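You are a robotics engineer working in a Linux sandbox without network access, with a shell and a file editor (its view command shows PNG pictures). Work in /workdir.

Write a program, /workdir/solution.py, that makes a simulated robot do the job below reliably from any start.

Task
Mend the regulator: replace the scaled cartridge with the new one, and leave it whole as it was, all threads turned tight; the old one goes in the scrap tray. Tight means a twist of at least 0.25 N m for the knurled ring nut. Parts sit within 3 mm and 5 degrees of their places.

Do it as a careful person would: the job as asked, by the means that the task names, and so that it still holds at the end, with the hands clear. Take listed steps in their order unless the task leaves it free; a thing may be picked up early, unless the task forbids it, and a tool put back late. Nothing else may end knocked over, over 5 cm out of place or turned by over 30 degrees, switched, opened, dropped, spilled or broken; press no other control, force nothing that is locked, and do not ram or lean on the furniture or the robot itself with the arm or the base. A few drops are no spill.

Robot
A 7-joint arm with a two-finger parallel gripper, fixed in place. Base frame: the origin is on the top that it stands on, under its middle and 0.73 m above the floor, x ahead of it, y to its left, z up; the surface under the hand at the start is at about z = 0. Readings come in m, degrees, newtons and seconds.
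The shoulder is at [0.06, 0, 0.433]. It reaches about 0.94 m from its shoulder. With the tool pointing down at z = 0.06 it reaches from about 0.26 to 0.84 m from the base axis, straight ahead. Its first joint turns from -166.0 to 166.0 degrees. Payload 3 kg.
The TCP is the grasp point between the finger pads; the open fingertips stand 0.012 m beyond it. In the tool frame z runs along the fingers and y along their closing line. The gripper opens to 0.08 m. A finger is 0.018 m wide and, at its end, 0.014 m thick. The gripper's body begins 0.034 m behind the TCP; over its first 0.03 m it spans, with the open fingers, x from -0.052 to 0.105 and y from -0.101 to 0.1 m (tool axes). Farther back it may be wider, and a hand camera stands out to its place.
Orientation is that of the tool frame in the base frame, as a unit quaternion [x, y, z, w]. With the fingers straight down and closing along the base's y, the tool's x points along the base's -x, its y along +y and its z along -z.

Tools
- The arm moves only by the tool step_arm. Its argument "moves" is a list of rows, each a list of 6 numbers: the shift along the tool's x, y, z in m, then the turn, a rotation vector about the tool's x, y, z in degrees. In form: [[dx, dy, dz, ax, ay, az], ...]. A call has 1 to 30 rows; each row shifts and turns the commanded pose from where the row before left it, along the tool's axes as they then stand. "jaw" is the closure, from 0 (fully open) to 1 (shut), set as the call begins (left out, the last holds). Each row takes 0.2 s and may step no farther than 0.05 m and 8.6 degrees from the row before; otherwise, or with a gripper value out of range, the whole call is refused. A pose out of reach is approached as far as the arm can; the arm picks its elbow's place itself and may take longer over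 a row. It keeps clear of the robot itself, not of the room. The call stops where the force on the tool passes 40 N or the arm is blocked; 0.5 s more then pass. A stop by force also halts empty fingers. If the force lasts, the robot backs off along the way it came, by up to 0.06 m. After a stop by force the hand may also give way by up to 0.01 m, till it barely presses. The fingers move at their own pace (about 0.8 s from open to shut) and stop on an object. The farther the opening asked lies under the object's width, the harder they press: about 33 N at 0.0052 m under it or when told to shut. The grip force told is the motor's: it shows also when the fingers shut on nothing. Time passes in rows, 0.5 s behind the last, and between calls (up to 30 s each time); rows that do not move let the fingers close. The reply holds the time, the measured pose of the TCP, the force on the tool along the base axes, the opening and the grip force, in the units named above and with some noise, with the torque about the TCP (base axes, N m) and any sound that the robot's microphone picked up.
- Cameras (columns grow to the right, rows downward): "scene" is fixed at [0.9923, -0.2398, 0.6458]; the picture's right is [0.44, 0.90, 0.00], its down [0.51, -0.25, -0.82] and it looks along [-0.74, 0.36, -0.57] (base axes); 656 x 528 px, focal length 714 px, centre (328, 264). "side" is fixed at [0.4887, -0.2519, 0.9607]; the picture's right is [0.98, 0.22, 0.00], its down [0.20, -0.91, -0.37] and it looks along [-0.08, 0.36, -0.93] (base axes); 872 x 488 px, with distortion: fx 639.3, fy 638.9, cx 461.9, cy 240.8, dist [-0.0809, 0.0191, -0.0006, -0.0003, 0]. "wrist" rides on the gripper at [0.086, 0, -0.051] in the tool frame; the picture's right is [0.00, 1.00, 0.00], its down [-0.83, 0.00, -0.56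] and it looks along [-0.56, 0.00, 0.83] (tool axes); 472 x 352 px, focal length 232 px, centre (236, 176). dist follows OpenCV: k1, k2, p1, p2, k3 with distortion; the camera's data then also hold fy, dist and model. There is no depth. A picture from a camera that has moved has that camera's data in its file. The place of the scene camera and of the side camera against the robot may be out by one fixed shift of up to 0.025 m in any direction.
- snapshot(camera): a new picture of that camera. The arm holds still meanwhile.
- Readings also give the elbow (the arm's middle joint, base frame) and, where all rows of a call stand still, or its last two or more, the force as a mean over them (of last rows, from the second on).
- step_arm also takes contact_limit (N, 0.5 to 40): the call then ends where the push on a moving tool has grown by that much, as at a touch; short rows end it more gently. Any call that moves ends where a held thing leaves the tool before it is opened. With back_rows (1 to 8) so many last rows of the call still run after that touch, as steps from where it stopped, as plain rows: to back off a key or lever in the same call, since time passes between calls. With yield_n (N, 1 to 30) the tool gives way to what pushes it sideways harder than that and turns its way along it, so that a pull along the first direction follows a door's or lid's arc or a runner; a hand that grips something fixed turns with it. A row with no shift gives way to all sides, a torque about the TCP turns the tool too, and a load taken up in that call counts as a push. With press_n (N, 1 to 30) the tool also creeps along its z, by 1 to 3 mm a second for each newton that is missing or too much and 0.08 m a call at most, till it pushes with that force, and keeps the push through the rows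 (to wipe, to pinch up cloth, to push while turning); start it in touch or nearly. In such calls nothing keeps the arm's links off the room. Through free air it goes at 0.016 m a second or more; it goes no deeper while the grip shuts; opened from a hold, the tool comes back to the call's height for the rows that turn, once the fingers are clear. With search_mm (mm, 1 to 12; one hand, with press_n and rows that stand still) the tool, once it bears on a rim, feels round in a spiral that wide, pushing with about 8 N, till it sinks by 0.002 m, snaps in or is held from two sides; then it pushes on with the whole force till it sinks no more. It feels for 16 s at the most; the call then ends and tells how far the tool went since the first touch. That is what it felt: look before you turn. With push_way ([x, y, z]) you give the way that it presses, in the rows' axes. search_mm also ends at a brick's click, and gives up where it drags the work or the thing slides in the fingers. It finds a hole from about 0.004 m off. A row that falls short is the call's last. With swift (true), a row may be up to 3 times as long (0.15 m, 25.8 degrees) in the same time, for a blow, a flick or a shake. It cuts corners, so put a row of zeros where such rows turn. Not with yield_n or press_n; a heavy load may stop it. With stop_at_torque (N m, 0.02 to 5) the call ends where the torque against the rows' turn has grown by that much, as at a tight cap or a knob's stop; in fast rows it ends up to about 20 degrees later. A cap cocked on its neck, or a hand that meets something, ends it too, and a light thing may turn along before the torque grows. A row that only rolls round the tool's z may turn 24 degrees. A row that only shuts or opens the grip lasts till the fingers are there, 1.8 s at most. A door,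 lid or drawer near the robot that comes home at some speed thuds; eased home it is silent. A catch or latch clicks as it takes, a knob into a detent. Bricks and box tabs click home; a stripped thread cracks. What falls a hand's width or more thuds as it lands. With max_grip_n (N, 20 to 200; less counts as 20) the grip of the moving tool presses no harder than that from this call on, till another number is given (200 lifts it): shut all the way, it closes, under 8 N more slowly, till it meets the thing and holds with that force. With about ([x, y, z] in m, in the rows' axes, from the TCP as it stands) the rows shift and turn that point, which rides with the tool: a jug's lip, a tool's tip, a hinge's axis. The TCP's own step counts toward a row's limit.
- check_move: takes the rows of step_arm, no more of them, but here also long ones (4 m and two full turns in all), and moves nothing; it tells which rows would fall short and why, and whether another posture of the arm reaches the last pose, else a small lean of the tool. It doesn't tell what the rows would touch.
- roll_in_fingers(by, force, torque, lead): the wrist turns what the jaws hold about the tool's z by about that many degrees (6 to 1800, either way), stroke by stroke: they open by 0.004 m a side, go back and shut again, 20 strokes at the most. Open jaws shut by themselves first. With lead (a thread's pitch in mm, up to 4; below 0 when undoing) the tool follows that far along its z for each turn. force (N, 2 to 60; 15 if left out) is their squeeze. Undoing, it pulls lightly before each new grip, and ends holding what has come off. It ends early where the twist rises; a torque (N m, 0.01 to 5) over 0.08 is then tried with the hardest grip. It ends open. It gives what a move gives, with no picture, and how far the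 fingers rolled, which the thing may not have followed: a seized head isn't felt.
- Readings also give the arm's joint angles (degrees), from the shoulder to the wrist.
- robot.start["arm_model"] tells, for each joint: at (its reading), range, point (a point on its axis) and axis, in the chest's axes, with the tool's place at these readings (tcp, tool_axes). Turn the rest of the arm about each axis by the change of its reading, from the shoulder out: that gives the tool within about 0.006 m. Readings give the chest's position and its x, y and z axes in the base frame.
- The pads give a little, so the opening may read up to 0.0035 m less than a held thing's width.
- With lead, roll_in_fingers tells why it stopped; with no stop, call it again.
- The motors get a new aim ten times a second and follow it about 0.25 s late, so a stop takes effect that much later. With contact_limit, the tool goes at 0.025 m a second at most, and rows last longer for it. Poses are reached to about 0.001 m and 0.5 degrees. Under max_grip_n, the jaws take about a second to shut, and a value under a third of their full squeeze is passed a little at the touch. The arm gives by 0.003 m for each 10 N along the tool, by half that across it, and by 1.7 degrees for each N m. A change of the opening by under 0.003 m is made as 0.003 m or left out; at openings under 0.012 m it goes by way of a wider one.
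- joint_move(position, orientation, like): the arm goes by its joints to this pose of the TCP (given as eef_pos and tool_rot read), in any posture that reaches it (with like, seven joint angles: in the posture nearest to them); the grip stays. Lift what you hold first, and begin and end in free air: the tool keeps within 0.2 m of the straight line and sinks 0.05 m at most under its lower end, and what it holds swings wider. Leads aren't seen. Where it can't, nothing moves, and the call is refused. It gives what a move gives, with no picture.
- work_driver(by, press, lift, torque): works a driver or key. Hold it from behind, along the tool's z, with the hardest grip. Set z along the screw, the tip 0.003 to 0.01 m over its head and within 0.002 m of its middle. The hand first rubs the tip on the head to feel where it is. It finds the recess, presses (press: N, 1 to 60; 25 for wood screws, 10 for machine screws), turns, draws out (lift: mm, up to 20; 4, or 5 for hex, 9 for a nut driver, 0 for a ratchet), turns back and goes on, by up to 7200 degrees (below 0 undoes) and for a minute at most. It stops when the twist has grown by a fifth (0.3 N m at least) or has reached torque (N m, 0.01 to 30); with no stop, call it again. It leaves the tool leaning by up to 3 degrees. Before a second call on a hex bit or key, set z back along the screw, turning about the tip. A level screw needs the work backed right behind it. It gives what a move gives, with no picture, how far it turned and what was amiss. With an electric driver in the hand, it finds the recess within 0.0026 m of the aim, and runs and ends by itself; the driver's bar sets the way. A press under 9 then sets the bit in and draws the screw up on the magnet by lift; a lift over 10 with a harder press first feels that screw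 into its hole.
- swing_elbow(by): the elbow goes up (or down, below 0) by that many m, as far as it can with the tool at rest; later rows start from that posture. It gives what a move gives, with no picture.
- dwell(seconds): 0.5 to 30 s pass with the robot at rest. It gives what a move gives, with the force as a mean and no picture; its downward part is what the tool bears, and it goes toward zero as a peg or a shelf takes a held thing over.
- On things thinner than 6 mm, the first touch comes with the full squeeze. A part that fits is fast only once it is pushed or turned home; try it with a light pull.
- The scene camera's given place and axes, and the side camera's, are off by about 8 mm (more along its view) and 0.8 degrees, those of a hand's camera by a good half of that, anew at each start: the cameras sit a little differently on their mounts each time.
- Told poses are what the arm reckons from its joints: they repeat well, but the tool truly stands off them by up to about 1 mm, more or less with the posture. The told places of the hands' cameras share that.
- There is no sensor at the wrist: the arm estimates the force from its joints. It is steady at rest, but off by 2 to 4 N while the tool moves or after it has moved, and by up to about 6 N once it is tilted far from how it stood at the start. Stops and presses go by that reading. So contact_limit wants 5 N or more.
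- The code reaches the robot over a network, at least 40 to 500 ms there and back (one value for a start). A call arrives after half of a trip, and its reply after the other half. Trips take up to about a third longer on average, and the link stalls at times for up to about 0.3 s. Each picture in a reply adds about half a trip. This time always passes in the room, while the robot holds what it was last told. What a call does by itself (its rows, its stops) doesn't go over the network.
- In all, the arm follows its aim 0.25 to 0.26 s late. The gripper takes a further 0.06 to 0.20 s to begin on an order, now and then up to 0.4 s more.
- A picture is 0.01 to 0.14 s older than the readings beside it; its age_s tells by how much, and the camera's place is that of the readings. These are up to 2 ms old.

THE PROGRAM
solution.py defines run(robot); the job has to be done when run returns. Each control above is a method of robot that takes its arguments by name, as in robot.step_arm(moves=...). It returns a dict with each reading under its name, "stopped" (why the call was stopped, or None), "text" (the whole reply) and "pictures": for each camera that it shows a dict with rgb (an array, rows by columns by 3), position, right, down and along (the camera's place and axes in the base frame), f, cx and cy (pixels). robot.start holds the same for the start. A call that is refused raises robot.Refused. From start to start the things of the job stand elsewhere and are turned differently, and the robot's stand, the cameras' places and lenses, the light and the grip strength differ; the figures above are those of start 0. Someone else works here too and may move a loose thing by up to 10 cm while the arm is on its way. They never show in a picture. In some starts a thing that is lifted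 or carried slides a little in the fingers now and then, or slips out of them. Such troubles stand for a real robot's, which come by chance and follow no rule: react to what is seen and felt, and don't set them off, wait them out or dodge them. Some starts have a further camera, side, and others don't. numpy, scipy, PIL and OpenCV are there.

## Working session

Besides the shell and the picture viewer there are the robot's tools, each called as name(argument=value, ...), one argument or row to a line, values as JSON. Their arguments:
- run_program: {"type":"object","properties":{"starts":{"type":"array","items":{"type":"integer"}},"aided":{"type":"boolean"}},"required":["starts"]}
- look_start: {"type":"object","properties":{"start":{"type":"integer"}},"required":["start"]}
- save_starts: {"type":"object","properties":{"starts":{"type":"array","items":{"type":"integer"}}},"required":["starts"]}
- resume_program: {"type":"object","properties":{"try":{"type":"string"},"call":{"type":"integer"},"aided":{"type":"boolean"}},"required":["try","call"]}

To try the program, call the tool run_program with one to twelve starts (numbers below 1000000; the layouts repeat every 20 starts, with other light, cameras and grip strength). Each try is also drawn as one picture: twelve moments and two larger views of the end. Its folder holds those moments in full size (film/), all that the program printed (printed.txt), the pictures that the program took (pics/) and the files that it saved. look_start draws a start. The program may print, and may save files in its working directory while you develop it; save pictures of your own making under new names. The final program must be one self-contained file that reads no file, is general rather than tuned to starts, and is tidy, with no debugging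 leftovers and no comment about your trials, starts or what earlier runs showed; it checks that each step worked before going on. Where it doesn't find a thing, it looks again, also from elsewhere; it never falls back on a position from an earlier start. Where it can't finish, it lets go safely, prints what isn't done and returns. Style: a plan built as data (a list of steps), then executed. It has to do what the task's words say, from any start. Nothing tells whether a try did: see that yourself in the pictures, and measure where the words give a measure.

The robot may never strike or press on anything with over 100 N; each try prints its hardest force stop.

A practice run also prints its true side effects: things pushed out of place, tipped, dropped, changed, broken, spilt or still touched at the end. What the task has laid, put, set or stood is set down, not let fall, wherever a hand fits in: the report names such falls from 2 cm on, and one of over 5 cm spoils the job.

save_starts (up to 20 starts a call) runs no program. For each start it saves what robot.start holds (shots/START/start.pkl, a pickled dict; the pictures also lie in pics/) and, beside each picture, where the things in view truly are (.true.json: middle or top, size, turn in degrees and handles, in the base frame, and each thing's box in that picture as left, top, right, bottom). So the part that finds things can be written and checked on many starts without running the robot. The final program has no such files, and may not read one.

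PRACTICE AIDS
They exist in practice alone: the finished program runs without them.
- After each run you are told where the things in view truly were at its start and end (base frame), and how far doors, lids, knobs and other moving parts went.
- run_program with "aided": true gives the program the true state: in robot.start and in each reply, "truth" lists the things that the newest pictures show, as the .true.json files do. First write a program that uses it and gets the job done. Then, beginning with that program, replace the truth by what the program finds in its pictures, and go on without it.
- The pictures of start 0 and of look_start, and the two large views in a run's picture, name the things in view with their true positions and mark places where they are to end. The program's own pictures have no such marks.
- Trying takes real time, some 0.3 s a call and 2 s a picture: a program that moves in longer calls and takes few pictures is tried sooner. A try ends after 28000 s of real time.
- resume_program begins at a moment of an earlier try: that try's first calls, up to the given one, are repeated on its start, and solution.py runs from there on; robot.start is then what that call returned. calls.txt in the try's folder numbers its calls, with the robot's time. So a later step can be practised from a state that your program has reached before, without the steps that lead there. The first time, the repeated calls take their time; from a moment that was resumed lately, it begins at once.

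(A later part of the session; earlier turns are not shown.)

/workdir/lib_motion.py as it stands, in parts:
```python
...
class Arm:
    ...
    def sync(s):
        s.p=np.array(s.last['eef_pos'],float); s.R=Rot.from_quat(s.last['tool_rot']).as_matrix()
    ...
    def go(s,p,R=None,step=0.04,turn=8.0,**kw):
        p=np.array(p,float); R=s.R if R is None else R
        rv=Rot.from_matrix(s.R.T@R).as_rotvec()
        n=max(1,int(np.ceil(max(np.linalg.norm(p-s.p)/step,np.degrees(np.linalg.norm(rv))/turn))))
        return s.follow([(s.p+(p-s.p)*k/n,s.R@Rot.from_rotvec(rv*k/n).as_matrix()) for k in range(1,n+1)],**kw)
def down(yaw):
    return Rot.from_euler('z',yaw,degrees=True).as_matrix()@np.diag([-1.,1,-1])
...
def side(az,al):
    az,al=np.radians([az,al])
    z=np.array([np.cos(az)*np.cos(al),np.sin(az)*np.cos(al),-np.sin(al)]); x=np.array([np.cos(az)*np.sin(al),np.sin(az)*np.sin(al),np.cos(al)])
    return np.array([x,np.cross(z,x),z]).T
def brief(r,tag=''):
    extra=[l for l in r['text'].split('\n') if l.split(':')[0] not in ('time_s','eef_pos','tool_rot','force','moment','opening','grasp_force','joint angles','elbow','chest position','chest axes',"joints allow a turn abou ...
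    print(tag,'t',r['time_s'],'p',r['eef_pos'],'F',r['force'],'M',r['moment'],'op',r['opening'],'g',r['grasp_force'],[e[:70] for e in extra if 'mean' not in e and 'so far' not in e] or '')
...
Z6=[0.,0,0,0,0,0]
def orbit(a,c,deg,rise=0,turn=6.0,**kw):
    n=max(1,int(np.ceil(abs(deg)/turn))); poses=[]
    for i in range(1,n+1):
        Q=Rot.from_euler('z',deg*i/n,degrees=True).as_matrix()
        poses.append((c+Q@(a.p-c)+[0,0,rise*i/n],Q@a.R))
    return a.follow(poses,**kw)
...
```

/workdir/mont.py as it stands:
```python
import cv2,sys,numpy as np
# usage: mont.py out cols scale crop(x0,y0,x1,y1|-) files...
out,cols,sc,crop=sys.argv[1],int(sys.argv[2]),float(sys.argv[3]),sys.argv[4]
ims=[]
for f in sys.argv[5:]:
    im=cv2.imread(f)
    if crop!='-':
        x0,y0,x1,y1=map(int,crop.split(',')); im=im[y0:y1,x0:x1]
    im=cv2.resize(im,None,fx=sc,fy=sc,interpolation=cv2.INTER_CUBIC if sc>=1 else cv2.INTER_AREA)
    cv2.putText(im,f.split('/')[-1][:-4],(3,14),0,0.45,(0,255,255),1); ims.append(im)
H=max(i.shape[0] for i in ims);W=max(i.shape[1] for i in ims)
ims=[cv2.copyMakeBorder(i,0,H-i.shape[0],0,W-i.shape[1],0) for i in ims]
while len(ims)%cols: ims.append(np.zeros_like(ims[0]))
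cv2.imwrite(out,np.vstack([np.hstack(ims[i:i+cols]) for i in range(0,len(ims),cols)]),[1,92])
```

resume_program(
  try="013_start0",
  call=254,
  aided=true,
)

```text
start 0: the program ran to its end; ended at 509 s after 67 calls; force stops 0; side effects: pv nut is still touched; picture: runs/014_start0/film.png
truly, at the start (base frame, m): new cartridge middle [0.608, 0.185, 0.039], turned -19.0 degrees; regulator bonnet middle [0.5, 0.055, 0.124], turned 0.0 degrees; knurled ring nut middle [0.5, 0.055, 0.08], turned 0.0 degrees; scrap top [0.237, 0.132, 0.004], turned 16.0 degrees; regulator leaflet middle [0.255, 0.358, 0.133], turned 2.0 degrees
truly, at the end (base frame, m): new cartridge middle [0.5, 0.055, 0.074], turned -23.0 degrees; slip ring middle [0.501, 0.055, 0.082], turned -1.0 degrees; spring seat middle [0.5, 0.055, 0.091], turned 0.0 degrees; steel spring middle [0.5, 0.055, 0.114], turned 0.0 degrees; spring button middle [0.5, 0.055, 0.137], turned 0.0 degrees; regulator bonnet middle [0.5, 0.054, 0.124], turned 0.0 degrees; knurled ring nut middle [0.5, 0.055, 0.08], turned 79.0 degrees; scrap top [0.237, 0.132, 0.004], turned 16.0 degrees; scrap tray middle [0.237, 0.132, 0.015], turned 16.0 degrees; regulator leaflet middle [0.255, 0.358, 0.133], turned 2.0 degrees
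in t 370.1 p [0.5028, 0.0529, 0.0917] F [0.5, -1.6, -1.0] M [0.13, 0.15, -0.23] op 0.0798 g 0.0 
0 -0.18 -0.49 [-0.4, 4.4, 0.2] None
      knurled ring nut [0.5, 0.055, 0.086] 2.0 0 [0.069, 0.102]
1 -0.24 -0.28 [0.3, 4.6, -0.1] None
      knurled ring nut [0.5, 0.055, 0.085] -88.0 0 [0.069, 0.102]
2 -0.19 -0.23 [0.2, 3.3, 0.7] None
      knurled ring nut [0.5, 0.055, 0.085] -178.0 0 [0.068, 0.101]
3 -0.14 -0.26 [-0.8, -0.4, 0.9] None
      knurled ring nut [0.5, 0.055, 0.084] 92.0 0 [0.068, 0.101]
4 -0.17 -0.17 [-2.1, 3.7, 1.4] None
      knurled ring nut [0.5, 0.055, 0.084] 2.0 0 [0.067, 0.1]
5 -0.36 -0.23 [-2.4, -0.9, 1.5] None
      knurled ring nut [0.5, 0.055, 0.083] -88.0 0 [0.067, 0.1]
6 -0.12 -0.21 [-3.3, -0.7, 0.7] None
      knurled ring nut [0.5, 0.055, 0.083] -179.0 0 [0.066, 0.099]
7 -0.23 -0.31 [-0.6, 5.0, 0.6] None
      knurled ring nut [0.5, 0.055, 0.082] 91.0 0 [0.066, 0.099]
8 -0.13 -0.23 [-1.3, 0.3, -0.6] None
      knurled ring nut [0.5, 0.055, 0.082] 1.0 0 [0.065, 0.098]
9 -0.17 -0.26 [-2.4, 3.4, 1.1] None
      knurled ring nut [0.5, 0.055, 0.081] -89.0 0 [0.065, 0.098]
10 -0.41 -0.21 [-1.7, 2.6, 0.0] None
      knurled ring nut [0.5, 0.055, 0.081] -179.0 0 [0.064, 0.097]
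11 -0.25 -0.34 [-3.0, 3.0, 0.2] None
      knurled ring nut [0.5, 0.055, 0.08] 92.0 0 [0.064, 0.097]
12 -0.19 -0.49 [-2.0, -0.2, 0.0] stopped in row 8: the torque grew by the amount asked; the commanded pose is now the measured one
      knurled ring nut [0.5, 0.055, 0.08] 79.0 0 [0.064, 0.097]
time_s: 508.7
eef_pos: [0.5026, 0.0514, 0.0918]
tool_rot: [0.402, 0.766, 0.234, -0.443]
force: [-2.0, -0.2, 0.0]
moment: [-0.19, 0.13, -0.49]
opening: 0.0535
grasp_force: 27.5
joint angles: [-41.5, 53.2, 32.3, 114.0, 15.0, 65.4, 33.8]
elbow: [0.31, -0.1621, 0.567]
joints allow a turn about the tool's z of: [100.0, -280.0]
chest position: [-0.0001, -0.0, 0.4331]
chest axes: [[1.0, -0.0001, 0.0], [0.0001, 1.0, 0.0], [0.0, 0.0, 1.0]]
stopped in row 8: the torque grew by the amount asked; the commanded pose is now the measured one
```

```bash
cd /workdir; tail -2 runs/014_start0/calls.txt; cat lib_motion.py > solution.py; cat >> solution.py <<'E'
def run(robot):
    a=Arm(robot)
    c=np.array([0.5,0.055,0.090])
    brief(robot.step_arm(moves=[Z6],jaw=0.1),'open')
    orbit(a,c,10); brief(orbit(a,c,-5),'free')
    brief(robot.step_arm(moves=[Z6],jaw=1.0),'shut')
    for k in range(22):
        r=orbit(a,c,-1 if k<8 else -2)
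        t=[t for t in robot.snapshot(camera='wrist')['truth'] if 'nut' in t['name']][0]
        R=Rot.from_quat(r['tool_rot']).as_matrix()
        print(k,'cmd %.1f meas %.1f'%(np.degrees(np.arctan2(a.R[0,1],-a.R[1,1])),np.degrees(np.arctan2(R[0,1],-R[1,1]))),r['moment'],r['force'],r['opening'],t['yaw'],t['centre'][2],[l for l in r['text'].split('\n') if 'sound' in l or 'heard' in l or 'crack' in l])
E
```

```text
320 508.7 s step_arm
321 508.8 s snapshot
```

resume_program(
  try="014_start0",
  call=320,
  aided=true,
)

```text
start 0: the program ran to its end; ended at 532 s after 48 calls; force stops 0; side effects: pv nut is still touched; picture: runs/015_start0/film.png
truly, at the start (base frame, m): new cartridge middle [0.608, 0.185, 0.039], turned -19.0 degrees; regulator bonnet middle [0.5, 0.055, 0.124], turned 0.0 degrees; knurled ring nut middle [0.5, 0.055, 0.08], turned 0.0 degrees; scrap top [0.237, 0.132, 0.004], turned 16.0 degrees; regulator leaflet middle [0.255, 0.358, 0.133], turned 2.0 degrees
truly, at the end (base frame, m): regulator bonnet middle [0.5, 0.054, 0.124], turned 0.0 degrees; knurled ring nut middle [0.5, 0.055, 0.08], turned 72.0 degrees; scaled cartridge middle [0.72, 0.0, 0.039], turned 0.0 degrees; scrap top [0.237, 0.132, 0.004], turned 16.0 degrees; scrap tray middle [0.237, 0.132, 0.015], turned 16.0 degrees; regulator leaflet middle [0.255, 0.358, 0.133], turned 2.0 degrees
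open t 509.7 p [0.5027, 0.0515, 0.0917] F [-0.9, 0.4, 0.3] M [-0.17, -0.02, -0.2] op 0.0715 g 0.1 
free t 511.4 p [0.5028, 0.0516, 0.0922] F [-1.1, 1.3, -1.3] M [-0.11, 0.06, -0.3] op 0.0715 g 0.0 
shut t 512.9 p [0.503, 0.0515, 0.0922] F [-0.8, 1.3, -1.1] M [-0.15, 0.12, -0.25] op 0.0545 g 33.1 
0 cmd 128.6 meas 129.6 [-0.11, 0.02, -0.24] [-0.8, 1.4, -0.6] 0.0542 79.0 0.08 []
1 cmd 127.5 meas 128.4 [-0.13, 0.02, -0.2] [-0.6, 1.3, -0.3] 0.054 79.0 0.08 []
2 cmd 126.5 meas 127.4 [-0.09, 0.0, -0.22] [-0.4, 1.0, -0.4] 0.054 79.0 0.08 []
3 cmd 125.5 meas 126.2 [-0.14, 0.09, -0.09] [-0.1, 2.1, 0.0] 0.0537 79.0 0.08 []
4 cmd 124.5 meas 125.5 [-0.11, 0.12, 0.11] [-0.3, 1.6, -0.7] 0.0535 79.0 0.08 []
5 cmd 123.4 meas 124.6 [0.04, -0.04, 0.07] [0.4, 1.6, -0.9] 0.0535 79.0 0.08 []
6 cmd 122.4 meas 124.1 [-0.04, 0.17, 0.41] [-1.0, 1.3, 0.0] 0.0535 79.0 0.08 []
7 cmd 121.4 meas 123.0 [-0.04, -0.07, 0.26] [-2.2, 2.0, 0.2] 0.0535 78.0 0.08 []
8 cmd 119.4 meas 121.3 [-0.07, 0.12, 0.49] [-0.9, 1.9, -0.1] 0.0535 77.0 0.08 []
9 cmd 117.4 meas 119.5 [-0.09, -0.12, 0.5] [0.8, 2.3, -0.9] 0.0535 75.0 0.08 []
10 cmd 115.5 meas 117.6 [-0.12, -0.09, 0.51] [-0.8, 2.1, -0.2] 0.0537 74.0 0.08 []
11 cmd 113.5 meas 115.6 [-0.12, 0.01, 0.63] [1.3, 0.7, -0.9] 0.054 74.0 0.08 []
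12 cmd 111.5 meas 113.2 [-0.05, 0.01, 0.51] [1.7, 2.4, -1.1] 0.0545 74.0 0.08 []
13 cmd 109.5 meas 111.3 [-0.04, 0.07, 0.5] [4.0, 3.8, -1.5] 0.0545 74.0 0.08 []
14 cmd 107.6 meas 109.9 [0.0, 0.09, 0.84] [4.1, 2.8, -1.5] 0.0548 74.0 0.08 []
15 cmd 105.6 meas 107.7 [-0.04, 0.04, 0.52] [3.0, 1.1, -0.6] 0.055 72.0 0.08 []
16 cmd 103.6 meas 104.9 [-0.17, -0.07, 0.16] [2.9, 1.5, 0.6] 0.0553 72.0 0.08 []
17 cmd 101.6 meas 103.0 [-0.07, -0.14, 0.03] [4.9, 2.0, -0.4] 0.0553 72.0 0.08 []
18 cmd 99.7 meas 101.0 [-0.03, 0.02, 0.08] [2.9, 2.9, -0.9] 0.0553 72.0 0.08 []
19 cmd 97.7 meas 98.9 [-0.21, 0.01, 0.11] [2.6, 1.4, 0.6] 0.055 72.0 0.08 []
20 cmd 95.7 meas 96.4 [-0.16, 0.01, -0.2] [4.4, 4.1, 0.4] 0.055 72.0 0.08 []
21 cmd 93.8 meas 94.3 [-0.18, 0.08, -0.17] [3.2, 1.6, 0.1] 0.0545 72.0 0.08 []
```

```bash
cd /workdir
cat > cell.py <<'E'
import pickle,json,glob,numpy as np,cv2
def things(s):
    th={}
    for f in glob.glob(f'shots/{s}/pics/*.true.json'):
        for t in json.load(open(f))['things']: th[t['name']]=t
    return th
def proj(p,X):
    d=X-p['position']; x=d@p['right'];y=d@p['down'];z=d@p['along']; z=np.where(z>0.01,z,np.nan); x=x/z;y=y/z
    if 'dist' in p:
        k1,k2,p1,p2,k3=p['dist']; r2=x*x+y*y; g=1+k1*r2+k2*r2**2+k3*r2**3
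        x,y=x*g+2*p1*x*y+p2*(r2+2*x*x),y*g+p1*(r2+2*y*y)+2*p2*x*y
    return np.stack([p['cx']+p['f']*x,p['cy']+p.get('fy',p['f'])*y],-1)
def rot(a): a=np.radians(a); return np.array([[np.cos(a),-np.sin(a),0],[np.sin(a),np.cos(a),0],[0,0,1]])
if __name__=='__main__':
    gx,gy=np.meshgrid(np.arange(-0.9,0.8,0.002),np.arange(0.7,-0.7,-0.002)); G=np.stack([gx,gy,0*gx],-1)
    st=[]
    for s in range(20):
        th=things(s); b=th['regulator bonnet']; c=np.array(b['centre'])*[1,1,0]; R=rot(b['yaw'])
        loc=lambda x:(R.T@(np.array(x)-c))[:2].round(3)
        l=th.get('regulator leaflet')
        print(s,'robot',loc([0,0,0]),-b['yaw'],'cart',loc(th['new cartridge']['centre']),'tray',loc(th['scrap']['top']),th['scrap']['yaw']-b['yaw'],'leaf',(loc(l['centre']),l['yaw']-b['yaw']) if l else '')
        d=pickle.load(open(f'shots/{s}/start.pkl','rb'))
        for cam in d['pictures']:
            p=d['pictures'][cam]; uv=np.nan_to_num(proj(p,G@R.T+c),nan=-9).astype(np.float32)
            im=cv2.remap(p['rgb'],uv[...,0],uv[...,1],cv2.INTER_LINEAR); st.append(im)
    st=np.array(st); ok=st.max(-1)>0
    out=np.zeros(st.shape[1:],np.uint8)
    for r in range(0,out.shape[0],50):
        a=np.where(ok[:,r:r+50,:,None],st[:,r:r+50].astype(np.float32),np.nan)
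        out[r:r+50]=np.nan_to_num(np.nanmedian(a,0))
    out=out[...,::-1].copy()
    for x in np.arange(-0.8,0.8,0.2): cv2.putText(out,'%.1f'%x,(int((x+.9)/.002),690),0,0.4,(0,255,255)); cv2.line(out,(int((x+.9)/.002),670),(int((x+.9)/.002),700),(0,255,255))
    for y in np.arange(-0.6,0.7,0.2): cv2.putText(out,'%.1f'%y,(0,int((.7-y)/.002)),0,0.4,(0,255,255)); cv2.line(out,(0,int((.7-y)/.002)),(30,int((.7-y)/.002)),(0,255,255))
    gx,gy=np.meshgrid(np.arange(-0.35,0.35,0.002),np.arange(0.35,-0.35,-0.002)); G=np.stack([gx,gy,0*gx+0.1],-1)
    pl=[]
    for s in (0,6):
        p=pickle.load(open(f'shots/{s}/start.pkl','rb'))['pictures']['scene']; uv=np.nan_to_num(proj(p,G),nan=-9).astype(np.float32)
        im=cv2.remap(p['rgb'],uv[...,0],uv[...,1],cv2.INTER_LINEAR)[...,::-1].copy()
        for k in range(25,350,50): im[k,::4]=255; im[::4,k]=255
        pl.append(im[:350,:350])
    cv2.imwrite('v/a.jpg',np.hstack([out[:700],np.vstack(pl)]))
E
python3 -W ignore cell.py
```

```text
0 robot [-0.5   -0.055] -0.0 cart [0.108 0.13 ] tray [-0.263  0.077] 16.0 leaf (array([-0.245,  0.303]), 2.0)
1 robot [-0.45  -0.105] -45.0 cart [0.113 0.065] tray [-0.165  0.12 ] 33.0 leaf (array([-0.085,  0.335]), -3.0)
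2 robot [-0.5   -0.055] -0.0 cart [0.194 0.059] tray [-0.016  0.215] -98.0 leaf (array([-0.356,  0.238]), -9.0)
3 robot [-0.45  -0.105] -0.0 cart [0.086 0.172] tray [-0.087  0.127] -10.0 leaf 
4 robot [-0.4   -0.155] 45.0 cart [0.148 0.135] tray [-0.252  0.099] -18.0 leaf (array([-0.306,  0.322]), 6.0)
5 robot [ 0.25  -0.205] 90.0 cart [0.168 0.141] tray [-0.269  0.06 ] 25.0 leaf (array([-0.16 ,  0.304]), -1.0)
6 robot [-0.5   -0.155] -45.0 cart [ 0.084 -0.057] tray [-0.24   0.054] 24.0 leaf 
7 robot [-0.5   -0.055] -0.0 cart [0.068 0.169] tray [-0.169  0.144] -6.0 leaf 
8 robot [-0.4   -0.105] 45.0 cart [0.193 0.015] tray [-0.226  0.084] 8.0 leaf 
9 robot [-0.5   -0.205] -0.0 cart [ 0.032 -0.076] tray [-0.137  0.143] -13.0 leaf 
10 robot [-0.5   -0.155] -45.0 cart [0.226 0.033] tray [-0.239  0.075] -26.0 leaf (array([-0.25 ,  0.333]), -7.0)
11 robot [-0.5   -0.105] -0.0 cart [0.131 0.   ] tray [-0.191  0.107] -13.0 leaf 
12 robot [-0.45  -0.055] 90.0 cart [0.241 0.093] tray [-0.268  0.106] 17.0 leaf 
13 robot [-0.5   -0.055] -0.0 cart [ 0.172 -0.042] tray [-0.187  0.11 ] 24.0 leaf (array([-0.212,  0.337]), 7.0)
14 robot [ 0.4   -0.155] 90.0 cart [0.106 0.11 ] tray [-0.209  0.003] -18.0 leaf (array([-0.241,  0.334]), -8.0)
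15 robot [-0.35  -0.054] 45.0 cart [0.225 0.12 ] tray [-0.136  0.144] -34.0 leaf 
16 robot [ 0.25  -0.205] 90.0 cart [-0.03   0.109] tray [-0.265  0.021] -18.0 leaf 
17 robot [ 0.25  -0.205] 90.0 cart [0.187 0.119] tray [-0.228  0.01 ] -19.0 leaf (array([-0.213,  0.301]), 0.0)
18 robot [-0.5   -0.206] -45.0 cart [0.095 0.137] tray [-0.157  0.148] -17.0 leaf 
19 robot [ 0.4   -0.155] 90.0 cart [-0.019  0.139] tray [-0.254  0.116] -25.0 leaf 
```

View /workdir/v/a.jpg

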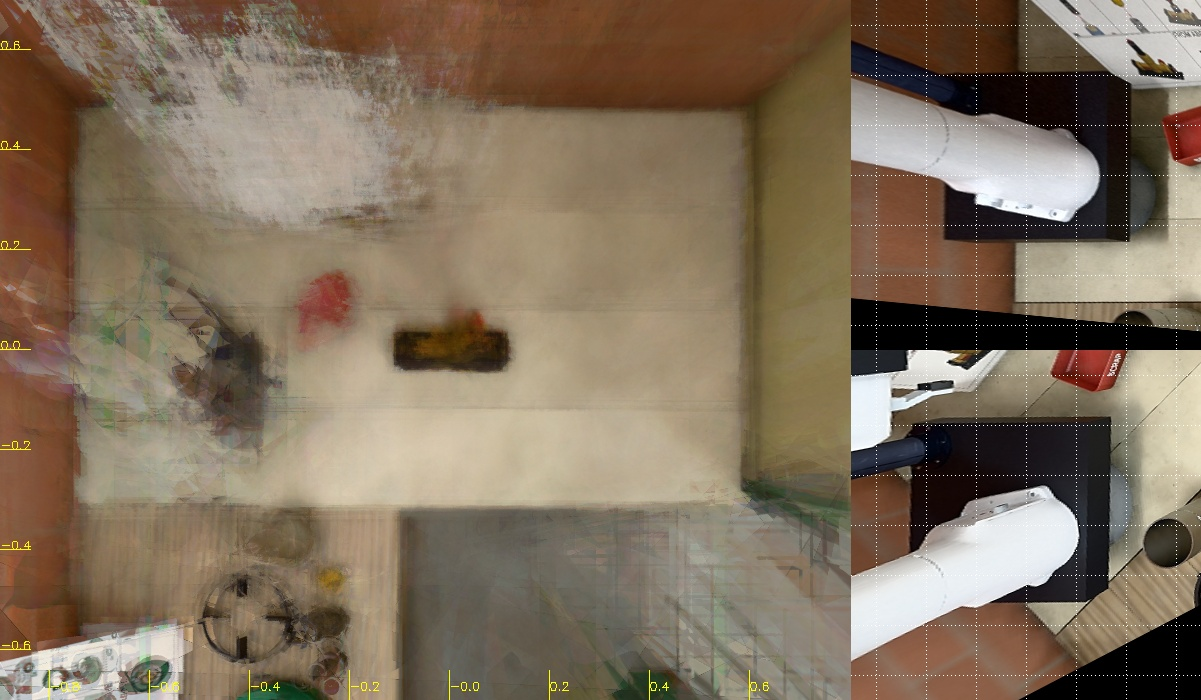

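```bash
cd /workdir
cat >> cell.py <<'E'
def load(f):
    p=json.load(open(f[:-4]+'.json')); p={k:(np.array(v) if isinstance(v,list) else v) for k,v in p.items()}
    p['rgb']=cv2.imread(f)[...,::-1].copy(); return p
def ray(p,uv):
    x=np.array([(uv[0]-p['cx'])/p['f'],(uv[1]-p['cy'])/p.get('fy',p['f'])])
    if 'dist' in p: x=cv2.undistortPoints(x.reshape(1,1,2),np.eye(3),np.array(p['dist']))[0,0]
    d=p['right']*x[0]+p['down']*x[1]+p['along']; return d/np.linalg.norm(d)
def tri(obs):
    A=np.zeros((3,3));b=np.zeros(3)
    for p,uv in obs:
        d=ray(p,uv);M=np.eye(3)-np.outer(d,d);A+=M;b+=M@p['position']
    return np.linalg.solve(A,b)
E
python3 - <<'E'
from cell import *
d=pickle.load(open('shots/0/start.pkl','rb'))['pictures']
print(tri([(d['scene'],(131,266)),(d['side'],(249,322))]),tri([(d['scene'],(352,204)),(d['side'],(318,115))]),tri([(d['scene'],(86,167)),(d['side'],(28,272))]))
print(tri([(d['scene'],(134,282)),(d['side'],(250,328))]))
# blobs of screws in wrist pics
from scipy.optimize import least_squares
from scipy.spatial.transform import Rotation as Rot
P=[load(f'runs/004_start0/pics/{k}_wrist.png') for k in ('003','006','008','013','017')]
c=np.array([0.5,0.055,0])
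def model(m):
    px,py,pz,bx,by,bz,cz=m
    return np.array([[sx*px,sy*py,pz] for sx in (-1,1) for sy in (-1,1)]+[[sx*bx,sy*by,bz] for sx in (-1,1) for sy in (-1,1)])+c
obs=[]
pts={0:{5:(336,27),4:(275,27)},1:{0:(997,15),1:(1055,87),2:(818,210),4:(1004,50),5:(1040,99)},2:{2:(1399,117),0:(1667,115),6:(1403,154),4:(1665,153),7:(1415,197),5:(1654,196)},3:{0:(195,746),2:(422,745),4:(203,707),6:(415,706),5:(208,675),7:(409,674)},4:{0:(788,740),2:(1060,738),4:(795,683),6:(1052,682),5:(808,656),7:(1040,655)}}
for i,q in pts.items():
    for k,(u,v) in q.items():
        u=((u-(i%3)*614)+.5)/1.3-.5; v=((v-(i//3)*458)+.5)/1.3-.5
        g=P[i]['rgb'][...,2].astype(float); u0,v0=int(round(u)),int(round(v)); w=g[v0-4:v0+5,u0-4:u0+5]; w=np.clip(w-(w.max()+np.percentile(w,20))/2,0,None)
        yy,xx=np.mgrid[-4:5,-4:5]; w=w*(xx**2+yy**2<=16)
        obs.append((i,k,np.array([u0+(w*xx).sum()/w.sum(),v0+(w*yy).sum()/w.sum()])))
def cam(p,e):
    R=np.array([p['right'],p['down'],p['along']]).T; R2=R@Rot.from_rotvec(e[3:]).as_matrix()
    return dict(p,position=p['position']+R@e[:3],right=R2[:,0],down=R2[:,1],along=R2[:,2])
def res(x):
    M=model(x[6:]); return np.r_[np.concatenate([proj(cam(P[i],x[:6]),M[k])+0.0-uv for i,k,uv in obs]),x[:3]*100,x[3:6]*50]
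r=least_squares(res,np.r_[np.zeros(6),0.11,0.03,0.008,0.095,0.015,0.062,0.16],loss='soft_l1',f_scale=0.5)
print(r.x.round(4), np.abs(r.fun).round(1))
np.save('v/e0.npy',r.x[:6])
E
```

```text
[ 0.14878895 -0.11439441  0.09106082] [0.14579057 0.22739394 0.1015232 ] [-0.21592568 -0.11294147  0.07574245]
[ 0.13997038 -0.11499893  0.05751194]
[ 0.0004  0.0009  0.0002  0.0147 -0.0024  0.0055  0.1028  0.0313  0.0082
  0.0883  0.0167  0.0513  0.16  ] [0.1 1.  0.4 0.6 1.1 0.2 4.6 0.3 0.1 0.2 0.4 1.9 1.8 0.4 0.5 0.7 0.  0.2
 0.4 1.1 0.5 0.5 0.2 1.1 0.3 1.4 0.9 0.7 0.3 0.3 0.  0.2 0.4 0.  0.1 0.
 0.7 0.2 0.8 0.  0.5 0.8 0.8 0.1 0.1 0.2 1.1 0.5 0.1 0.3 0.  0.1 0.  0.7
 0.1 0.3]
```

```bash
cd /workdir; cat lib_motion.py > solution.py; cat >> solution.py <<'E'
def run(robot):
    a=Arm(robot)
    c=np.array([0.5,0.055,0.0])
    a.go([0.5,0.055,0.35])
    for yaw,z,off in [(0,0.26,0),(30,0.22,0),(60,0.2,0),(90,0.2,0),(90,0.19,0.04),(120,0.22,0),(150,0.24,0),(180,0.26,0),(90,0.26,-0.03),(0,0.22,0.05),(-30,0.22,0),(-60,0.2,0),(-90,0.2,0),(-90,0.19,0.04)]:
        d=np.array([np.cos(np.radians(yaw)),np.sin(np.radians(yaw)),0])
        a.go(c+d*off+[0,0,z],down(yaw)); robot.dwell(seconds=0.5); robot.snapshot(camera='wrist')
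    a.go([0.5,-0.05,0.25],down(-90))
    for az,al,d,z in [(90,20,0.1,0.12),(60,20,0.1,0.12),(120,20,0.1,0.12),(150,20,0.13,0.14),(90,0,0.13,0.085),(90,-10,0.14,0.08)]:
        R=side(az,al); dd=np.array([np.cos(np.radians(az)),np.sin(np.radians(az)),0])
        if al<0: continue
        a.go(c-dd*d+[0,0,z],R); robot.dwell(seconds=0.5); robot.snapshot(camera='wrist')
E
```

```text
(no output)
```

run_program(
  starts=[0],
  aided=true,
)

```text
start 0: the program ran to its end; ended at 57 s after 59 calls; force stops 0; side effects: none; picture: runs/016_start0/film.png
truly, at the start (base frame, m): new cartridge middle [0.608, 0.185, 0.039], turned -19.0 degrees; regulator bonnet middle [0.5, 0.055, 0.124], turned 0.0 degrees; knurled ring nut middle [0.5, 0.055, 0.08], turned 0.0 degrees; scrap top [0.237, 0.132, 0.004], turned 16.0 degrees; regulator leaflet middle [0.255, 0.358, 0.133], turned 2.0 degrees
truly, at the end (base frame, m): new cartridge middle [0.608, 0.185, 0.039], turned -19.0 degrees; regulator bonnet middle [0.5, 0.055, 0.124], turned 0.0 degrees; knurled ring nut middle [0.5, 0.055, 0.08], turned 0.0 degrees; scrap top [0.237, 0.132, 0.004], turned 16.0 degrees; scrap tray middle [0.237, 0.132, 0.015], turned 16.0 degrees; burner jacket middle [0.193, -0.325, 0.047], turned 90.0 degrees
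```

```bash
cd /workdir; cat > ba.py <<'E'
from cell import *
from scipy.optimize import least_squares
from scipy.spatial.transform import Rotation as Rot
fs=sorted(glob.glob('runs/016_start0/pics/*wrist.png'))[1:]
P=[load(f) for f in fs]
for p in P: p['cx']-=.5;p['cy']-=.5
c=np.array([0.5,0.055,0])
def model(m):
    px,py,pz,bx,by,bz=m
    return np.array([[sx*px,sy*py,pz] for sx in (-1,1) for sy in (-1,1)]+[[sx*bx,sy*by,bz] for sx in (-1,1) for sy in (-1,1)])+c
def cam(p,e):
    R=np.array([p['right'],p['down'],p['along']]).T; R2=R@Rot.from_rotvec(e[3:6]).as_matrix()
    return dict(p,position=p['position']+R@e[:3],right=R2[:,0],down=R2[:,1],along=R2[:,2])
def blob(p,uv,r):
    g=p['rgb'][...,2].astype(np.float32); s=r*0.7
    D=cv2.GaussianBlur(g,(0,0),s)-cv2.GaussianBlur(g,(0,0),s*1.6)
    u,v=np.round(uv).astype(int); k=4
    if not(10<u<462 and 10<v<342): return
    w=D[v-k:v+k+1,u-k:u+k+1]; j,i=np.unravel_index(w.argmax(),w.shape)
    if w.max()<5 or min(i,j)==0 or max(i,j)==2*k: return
    q=lambda a,b,c:0.5*(a-c)/(a-2*b+c)
    return np.array([u+i-k+q(*w[j,i-1:i+2]),v+j-k+q(*w[j-1:j+2,i])])
x=np.r_[np.load('v/e0.npy'),0.1028,0.0313,0.0082,0.0883,0.0167,0.0513,0,0,0]
for it in range(3):
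    obs=[]
    for i,p in enumerate(P):
        q=cam(p,x)
        for k,X in enumerate(model(x[6:12])):
            b=blob(p,proj(q,X),0.0035*232/((X-q['position'])@q['along']))
            if b is not None: obs.append((i,k,b))
    def res(x):
        M=model(x[6:12])+[x[12],x[13],0]; Q=[cam(p,x) for p in P]; return np.concatenate([proj(dict(Q[i],f=Q[i]['f']+x[14]),M[k])-uv for i,k,uv in obs])
    r=least_squares(res,x,loss='cauchy',f_scale=0.4,x_scale=np.r_[np.ones(14)*1e-3,1]); x=r.x
    print(len(obs),x.round(4),np.median(np.abs(r.fun)))
e=r.fun.reshape(-1,2)
for i in range(len(P)): print(i,[(k,*e[n].round(1).tolist()) for n,(j,k,_) in enumerate(obs) if j==i])
np.save('v/e0.npy',x[:6])
E
python3 ba.py; python3 mont.py v/a.jpg 3 2 80,0,400,230 $(ls runs/016_start0/pics/*wrist.png | sed -n '6p;15p;16p;17p;19p;20p')
```

```text
106 [-9.0000e-04 -1.6000e-03 -4.8000e-03  2.8000e-03  3.0000e-04  7.1000e-03
  1.0630e-01  3.1900e-02  5.7000e-03  9.1200e-02  1.6800e-02  5.1000e-02
 -1.0000e-04  1.0000e-04 -2.1997e+00] 0.3552838682509645
110 [-9.0000e-04 -1.4000e-03 -5.4000e-03  3.8000e-03  2.0000e-04  7.3000e-03
  1.0620e-01  3.1900e-02  5.6000e-03  9.1100e-02  1.6800e-02  5.0900e-02
 -1.0000e-04  1.0000e-04 -1.3667e+00] 0.34319930236694063
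110 [-9.0000e-04 -1.4000e-03 -5.4000e-03  3.8000e-03  2.0000e-04  7.3000e-03
  1.0620e-01  3.1900e-02  5.6000e-03  9.1100e-02  1.6800e-02  5.0900e-02
 -1.0000e-04  1.0000e-04 -1.3416e+00] 0.3452816728934067
0 [(2, -0.2, -0.5), (3, 0.1, -0.7), (4, 0.1, -0.2), (5, -0.7, -0.1), (6, -0.3, -0.7), (7, 0.6, -0.7)]
1 [(1, -0.3, -0.1), (2, -0.2, -0.5), (4, -0.3, -0.1), (5, -0.3, -0.6), (6, -0.2, -0.6)]
2 [(0, -0.1, -0.2), (2, -0.1, 0.1), (4, -0.1, 0.4), (5, 1.1, 0.9), (6, -0.2, 0.4), (7, 0.7, 1.1)]
3 [(0, 0.3, 0.2), (2, 0.1, -0.1), (4, 0.4, 0.6), (5, 0.5, 1.5), (6, -0.4, 0.5), (7, -0.1, 1.0)]
4 [(0, 0.1, -0.0), (2, -0.2, -0.1), (4, 0.1, 0.3), (5, 0.5, 1.1), (6, -0.5, -0.1), (7, -0.8, 0.8)]
5 [(0, 0.3, 0.5), (2, 0.0, -0.4), (4, 0.5, 0.8), (5, 0.0, 1.3), (6, 0.9, 0.0), (7, -0.0, 0.8)]
6 [(0, -0.0, 0.3), (3, -0.0, 0.4), (4, -0.1, 0.7), (6, -0.1, -0.2), (7, 0.3, -0.5)]
7 [(0, -0.2, 0.1), (1, -0.4, -0.4), (4, -0.2, -0.1), (5, -0.7, 0.6), (6, -0.4, -0.2), (7, 0.4, -0.3)]
8 [(0, 0.3, 0.1), (2, -0.2, 0.1), (4, 0.6, 0.8), (5, 0.5, 0.8), (6, -0.1, 0.0), (7, -0.1, 0.9)]
9 [(2, -0.2, -0.0), (3, 0.2, 0.1), (6, -0.5, -0.2), (7, 0.0, -0.2)]
10 [(0, 0.2, 0.2), (3, -0.5, -0.4), (4, 0.2, -0.1), (5, -0.2, 0.5), (6, -0.7, -1.6), (7, -0.1, -0.8)]
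11 [(1, -0.0, 0.3), (3, -0.5, -0.0), (4, 0.7, -0.1), (5, 0.6, 0.5), (6, -0.7, -1.1), (7, -0.5, -0.5)]
12 [(1, 0.5, -0.0), (3, -0.4, 0.2), (4, 0.7, -0.8), (5, 0.6, -0.2), (6, -0.6, -0.9), (7, -0.5, -0.2)]
13 [(1, 0.0, 0.3), (3, -0.4, 0.4), (4, 0.3, -0.4), (5, -0.5, -0.2), (6, -0.7, -0.3), (7, -0.7, 0.4)]
14 [(0, 0.1, -0.6), (2, 0.5, 0.8), (4, -0.6, -0.3), (5, 0.2, 0.2), (6, 0.2, 0.0), (7, -0.2, -0.4)]
15 [(0, 0.6, 0.4), (2, 0.4, -0.2), (4, -0.4, 0.1), (5, 0.1, -0.1), (6, 0.4, -0.3), (7, -0.3, -0.1)]
16 [(0, 0.2, -0.8), (2, 0.2, 1.5), (4, 0.5, -0.7), (5, 0.8, -0.5), (6, -0.3, 2.3), (7, 0.0, -0.5)]
17 [(0, 0.3, -0.2), (1, 3.1, 2.7), (2, -0.5, 0.1), (3, 0.1, 0.8), (4, 0.8, 0.8), (6, -0.1, 0.8), (7, 0.1, -0.7)]
18 [(0, -0.0, 0.3), (2, 0.3, -0.4), (4, 0.4, 1.0), (6, 0.6, 0.2), (7, 0.3, 1.2)]
```

View /workdir/v/a.jpg

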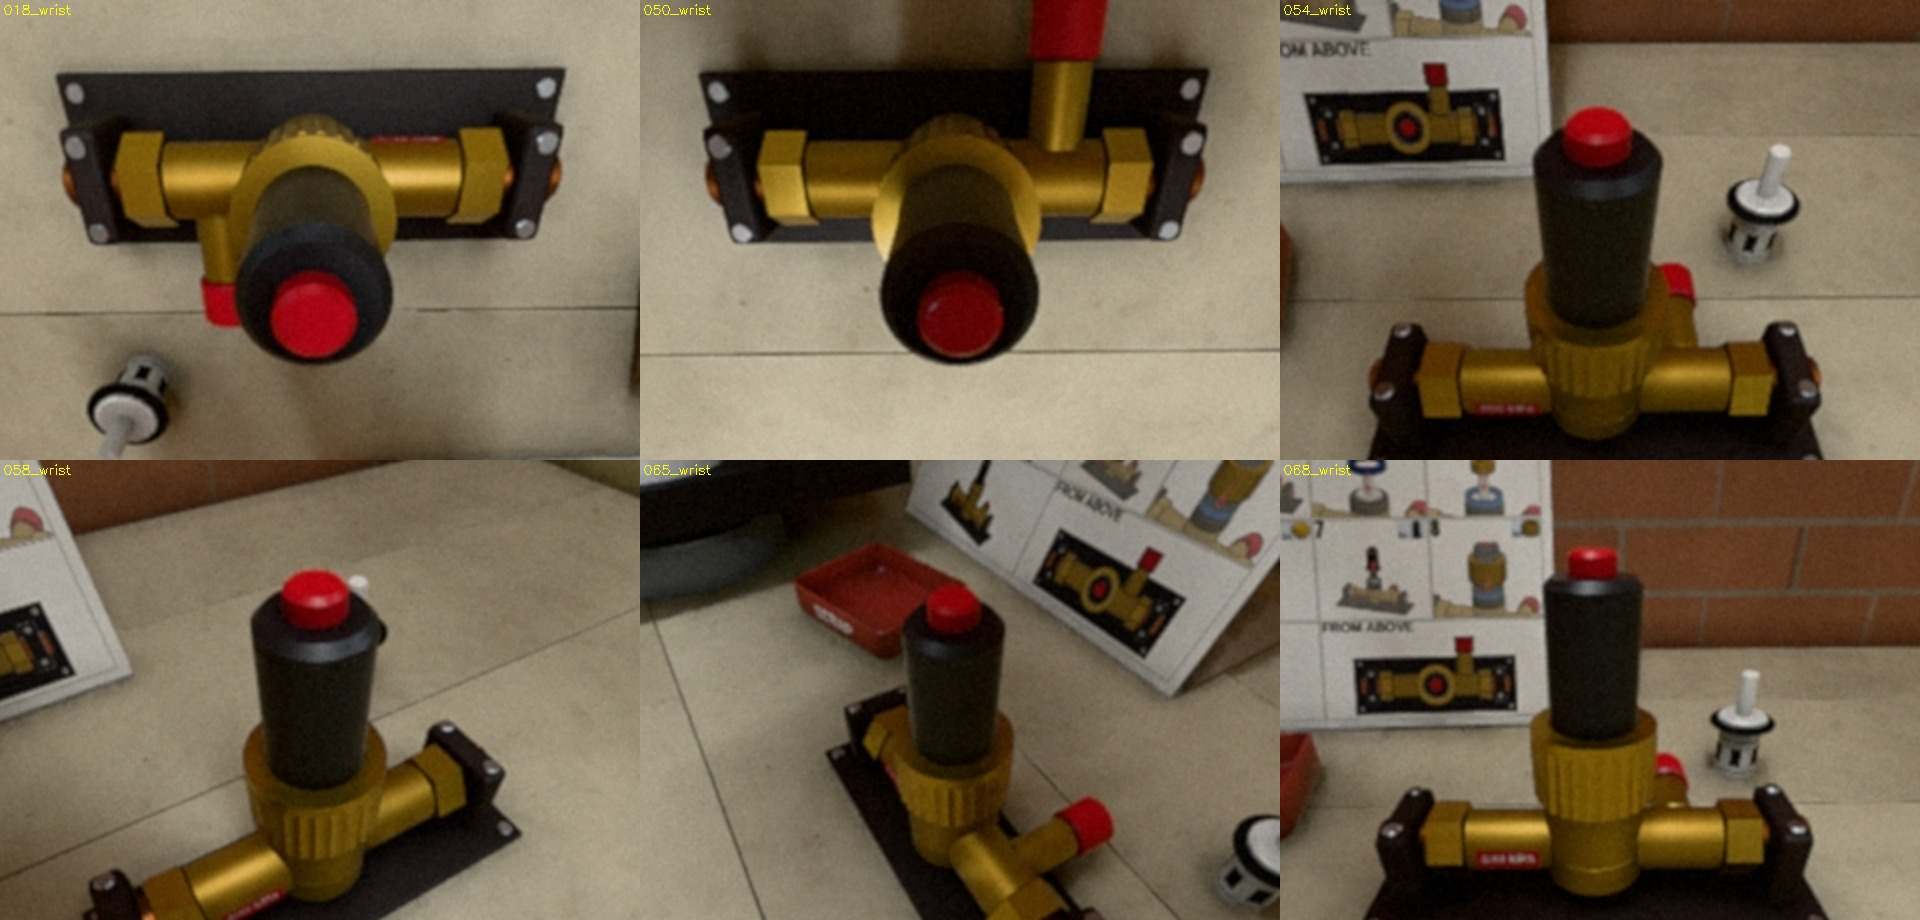

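```bash
cd /workdir; df -h . | tail -1
mkdir -p src; cat > src/30_kin.py <<'E'
class Kinematics:
    """The arm's chain, solved for many poses at once."""

    def __init__(self, start):
        model, chest = start["arm_model"], np.array(start["chest position"])
        self.home = np.radians(model["at"])
        self.low, self.high = np.radians(model["range"]).T
        self.points = np.array(model["point"]) + chest
        self.axes = np.array([unit(axis) for axis in model["axis"]])
        self.tool = pose(np.array(model["tcp"]) + chest, Rotation.from_matrix(
            np.array(model["tool_axes"]).T).as_matrix())
        self.shoulder = self.points[1]

    def forward(self, q):
        """Tool poses, and each joint's point and axis, for rows of joint angles."""
        T = np.tile(np.eye(4), (len(q), 1, 1))
        points, axes = [], []
        for j, (point, axis) in enumerate(zip(self.points, self.axes)):
            points.append(T[:, :3, :3] @ point + T[:, :3, 3])
            axes.append(T[:, :3, :3] @ axis)
            R = Rotation.from_rotvec(np.outer(q[:, j] - self.home[j], axis)).as_matrix()
            T = T @ pose(point - R @ point, R)
        return T @ self.tool, np.stack(points, 1), np.stack(axes, 1)

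    def solve(self, targets):
        """Elbow-up joint angles for tool poses, and the degrees left to the nearest limit."""
        wrist = targets[:, :3, 3] - 0.21 * targets[:, :3, 2] - self.shoulder
        bearing = np.arctan2(wrist[:, 1], wrist[:, 0])
        heading = np.arctan2(-targets[:, 0, 1], targets[:, 1, 1])
        middle = (self.low[6] + self.high[6]) / 2
        q = np.tile(np.radians([0.0, 25, 0, 125, 0, 40, 0]), (len(targets), 1))
        q[:, 0] = bearing
        q[:, 6] = (bearing - heading - middle + np.pi) % (2 * np.pi) - np.pi + middle
        free = [0, 1, 3, 4, 5, 6]
        for _ in range(25):
            T, points, axes = self.forward(q)
            turn = Rotation.from_matrix(targets[:, :3, :3] @ T[:, :3, :3].transpose(0, 2, 1))
            error = np.hstack([targets[:, :3, 3] - T[:, :3, 3], 0.3 * turn.as_rotvec()])
            J = np.concatenate([np.cross(axes, T[:, None, :3, 3] - points), 0.3 * axes], 2)[:, free]
            step = np.linalg.solve(J @ J.transpose(0, 2, 1) + 2e-4 * np.eye(6), J @ error[..., None])[..., 0]
            q[:, free] += step * np.minimum(1, 0.3 / (np.abs(step).max(1, keepdims=True) + 1e-9))
        margin = np.minimum(q - self.low, self.high - q).min(1)
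        # The wrist is singular where its sixth joint reads zero, the elbow where it is straight.
        margin = np.minimum(margin, np.minimum(q[:, 5], q[:, 3] - np.radians(35)))
        return q, np.where(np.abs(error).max(1) < 0.002, np.degrees(margin), -90.0)
E
cat > src/10_geom.py <<'E'
UP = np.array([0.0, 0.0, 1.0])


def unit(v):
    v = np.asarray(v, float)
    return v / np.maximum(np.linalg.norm(v, axis=-1, keepdims=True), 1e-12)


def pose(position=(0, 0, 0), rotation=np.eye(3)):
    """One homogeneous transform, or a stack of them."""
    position = np.asarray(position, float)
    T = np.zeros(np.broadcast_shapes(position.shape[:-1], rotation.shape[:-2]) + (4, 4))
    T[..., :3, :3], T[..., :3, 3], T[..., 3, 3] = rotation, position, 1
    return T


def turned(axis, degrees):
    return pose(rotation=Rotation.from_euler(axis, degrees, degrees=True).as_matrix())


def moved(T, points):
    return np.asarray(points) @ np.swapaxes(T[..., :3, :3], -1, -2) + T[..., None, :3, 3]


def raised(T, height):
    return pose(height * UP) @ T


def pointing(heading, lean=0.0):
    """The tool pointing down, its camera looking along heading and swung upward by lean."""
    return turned("z", heading) @ turned("y", 180 + lean)
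E
python3 - <<'E'
import numpy as np,time
from scipy.spatial.transform import Rotation
from cell import *
exec(open('src/10_geom.py').read()); exec(open('src/30_kin.py').read())
print(pointing(0,30).round(2))
for s in range(20):
    d=pickle.load(open(f'shots/{s}/start.pkl','rb')); K=Kinematics(d); th=things(s)
    out=[]
    for nm,P,z,leans in (('reg',th['regulator bonnet']['centre'],0.09,(0,10)),('tray',th['scrap']['top'],0.07,(0,15,30)),('cart',th['new cartridge']['centre'],0.065,(0,15))):
        b=np.degrees(np.arctan2(P[1],P[0]-.06))
        q,m=K.solve(np.array([pose([P[0],P[1],z])@pointing(b,l) for l in leans])); out.append(f'{nm} r{np.hypot(P[0]-.06,P[1]):.2f} {m.round().astype(int)}')
    c=np.array(th['regulator bonnet']['centre']);y=th['regulator bonnet']['yaw']
    az=np.arange(-60,241,20)
    q,m=K.solve(np.array([pose([c[0],c[1],0.09])@pointing(y+a+180,60) for a in az]))
    print(s,*out,' '.join('%3d'%max(v,-1) for v in m))
print(az)
E
```

```text
/dev/vda        252G  1.6G   80G   2% /
[[-0.87  0.   -0.5   0.  ]
 [ 0.    1.    0.    0.  ]
 [ 0.5   0.   -0.87  0.  ]
 [ 0.    0.    0.    1.  ]]
0 reg r0.44 [ 7 23] tray r0.22 [-28   0  13] cart r0.58 [20 44]  39  32  22  -1  -1  29  34  41  50  53  49  46  44  45  47  51
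1 reg r0.43 [ 6 22] tray r0.36 [-5 19 37] cart r0.56 [19 42]  43  35  29  12  -1  -1  29  35  43  51  53  49  47  46  47  49
2 reg r0.44 [ 7 23] tray r0.50 [12 35 54] cart r0.64 [29 42]  39  32  22  -1  -1  29  34  41  50  53  49  46  44  45  47  51
3 reg r0.40 [ 2 18] tray r0.38 [-3 21 40] cart r0.55 [17 40]  36  29  23   5  -1  -1  26  33  40  48  55  52  50  49  50  53
4 reg r0.37 [-1 15] tray r0.24 [-25   2  15] cart r0.56 [18 42]  33  26  20  10  -1  -1  22  28  35  42  50  55  53  52  53  55
5 reg r0.29 [-12   5] tray r0.56 [18 42 47] cart r0.30 [-15  10]  42  44  44  42  37  32  26  20  14   8   3  -1   8  14  20  26
6 reg r0.50 [13 29] tray r0.33 [-9 15 31] cart r0.56 [18 41]  55  46  40  16  -1  -1  35  44  52  52  47  42  38  36  37  41
7 reg r0.44 [ 7 23] tray r0.34 [-9 16 32] cart r0.56 [18 41]  39  33  22  -1  -1  29  34  41  50  53  49  46  44  45  47  51
8 reg r0.36 [-2 14] tray r0.20 [-33  -4   9] cart r0.56 [18 41]  29  22  17   0  -1  17  23  29  36  43  50  55  54  54  55  50
9 reg r0.49 [12 27] tray r0.46 [ 7 30 52] cart r0.49 [10 33]  53  45  38  19  -1  -1  32  41  49  54  49  44  40  38  39  42
10 reg r0.50 [13 29] tray r0.35 [-7 17 34] cart r0.72 [37 15]  55  46  40  16  -1  -1  35  44  52  52  47  42  38  36  37  41
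11 reg r0.45 [ 8 23] tray r0.33 [-10  14  30] cart r0.58 [21 44]  43  36  30   3  -1  -1  34  40  48  54  50  46  44  43  45  48
12 reg r0.45 [ 8 23] tray r0.21 [-31  -2  11] cart r0.70 [37 30]  37  31  11  -1  -1  32  38  45  54  51  47  44  43  45  48  52
13 reg r0.44 [ 7 23] tray r0.30 [-14  11  26] cart r0.61 [25 47]  39  32  22  -1  -1  29  34  41  50  53  49  46  44  45  47  51
14 reg r0.41 [ 3 19] tray r0.62 [26 47 37] cart r0.36 [-6 18]  53  50  48  49  51  54  50  42  34  28  21  -1  -1  24  30  37
15 reg r0.31 [-10   7] tray r0.23 [-26   2  15] cart r0.55 [17 40]  20  14   8  -1  -1  12  18  24  31  37  43  47  48  47  44  38
16 reg r0.29 [-12   5] tray r0.54 [16 39 49] cart r0.38 [-4 20]  42  44  44  42  37  32  26  20  14   8   3  -1   8  14  20  26
17 reg r0.29 [-12   5] tray r0.50 [12 35 54] cart r0.27 [-19   7]  42  44  44  42  37  32  26  20  14   8   3  -1   8  14  20  26
18 reg r0.52 [16 31] tray r0.50 [11 34 55] cart r0.67 [33 37]  52  52  45  24  -1  -1  28  46  53  51  46  40  35  32  32  36
19 reg r0.41 [ 3 19] tray r0.69 [ 36  34 -90] cart r0.48 [ 9 32]  53  50  48  49  51  54  50  42  34  28  21  -1  -1  24  30  37
[-60 -40 -20   0  20  40  60  80 100 120 140 160 180 200 220 240]
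```

```bash
cd /workdir; cat lib_motion.py > solution.py; cat >> solution.py <<'E'
def run(robot):
    a=Arm(robot)
    def g(p,R=None,**k):
        r=a.go(p,R,**k); print(p,[int(round(x)) for x in r['joint angles']],r['time_s'])
    g([0.5,-0.07,0.25],down(-90)); g([0.34,-0.07,0.1]); g([0.34,-0.07,0.02]); g([0.34,-0.07,0.1]); g([0.34,-0.07,0.15]); g([0.34,-0.07,0.2]); g([0.38,-0.04,0.2]); g([0.42,-0.01,0.2]); g([0.5,0.055,0.2])
    r=robot.joint_move(position=[0.5,0.055,0.25],orientation=[0,1,0,0],like=[7,0,0,140,0,35,7]); a.last=r; a.sync(); brief(r); print(r['joint angles'])
    for k in range(2):
        g([0.34,-0.07,0.25],down(-14)); 
        for z in (0.2,0.16,0.12,0.08,0.12,0.16,0.2): g([0.34,-0.07,z],step=0.005 if k else 0.04)
        g([0.34,-0.07,0.16]); g([0.48,-0.17,0.16]); g([0.48,-0.17,0.015]); g([0.48,-0.17,0.14]); g([0.34,-0.07,0.14]); g([0.34,-0.07,0.09]); g([0.34,-0.07,0.14]); g([0.48,-0.17,0.14])
E
```

```text
(no output)
```

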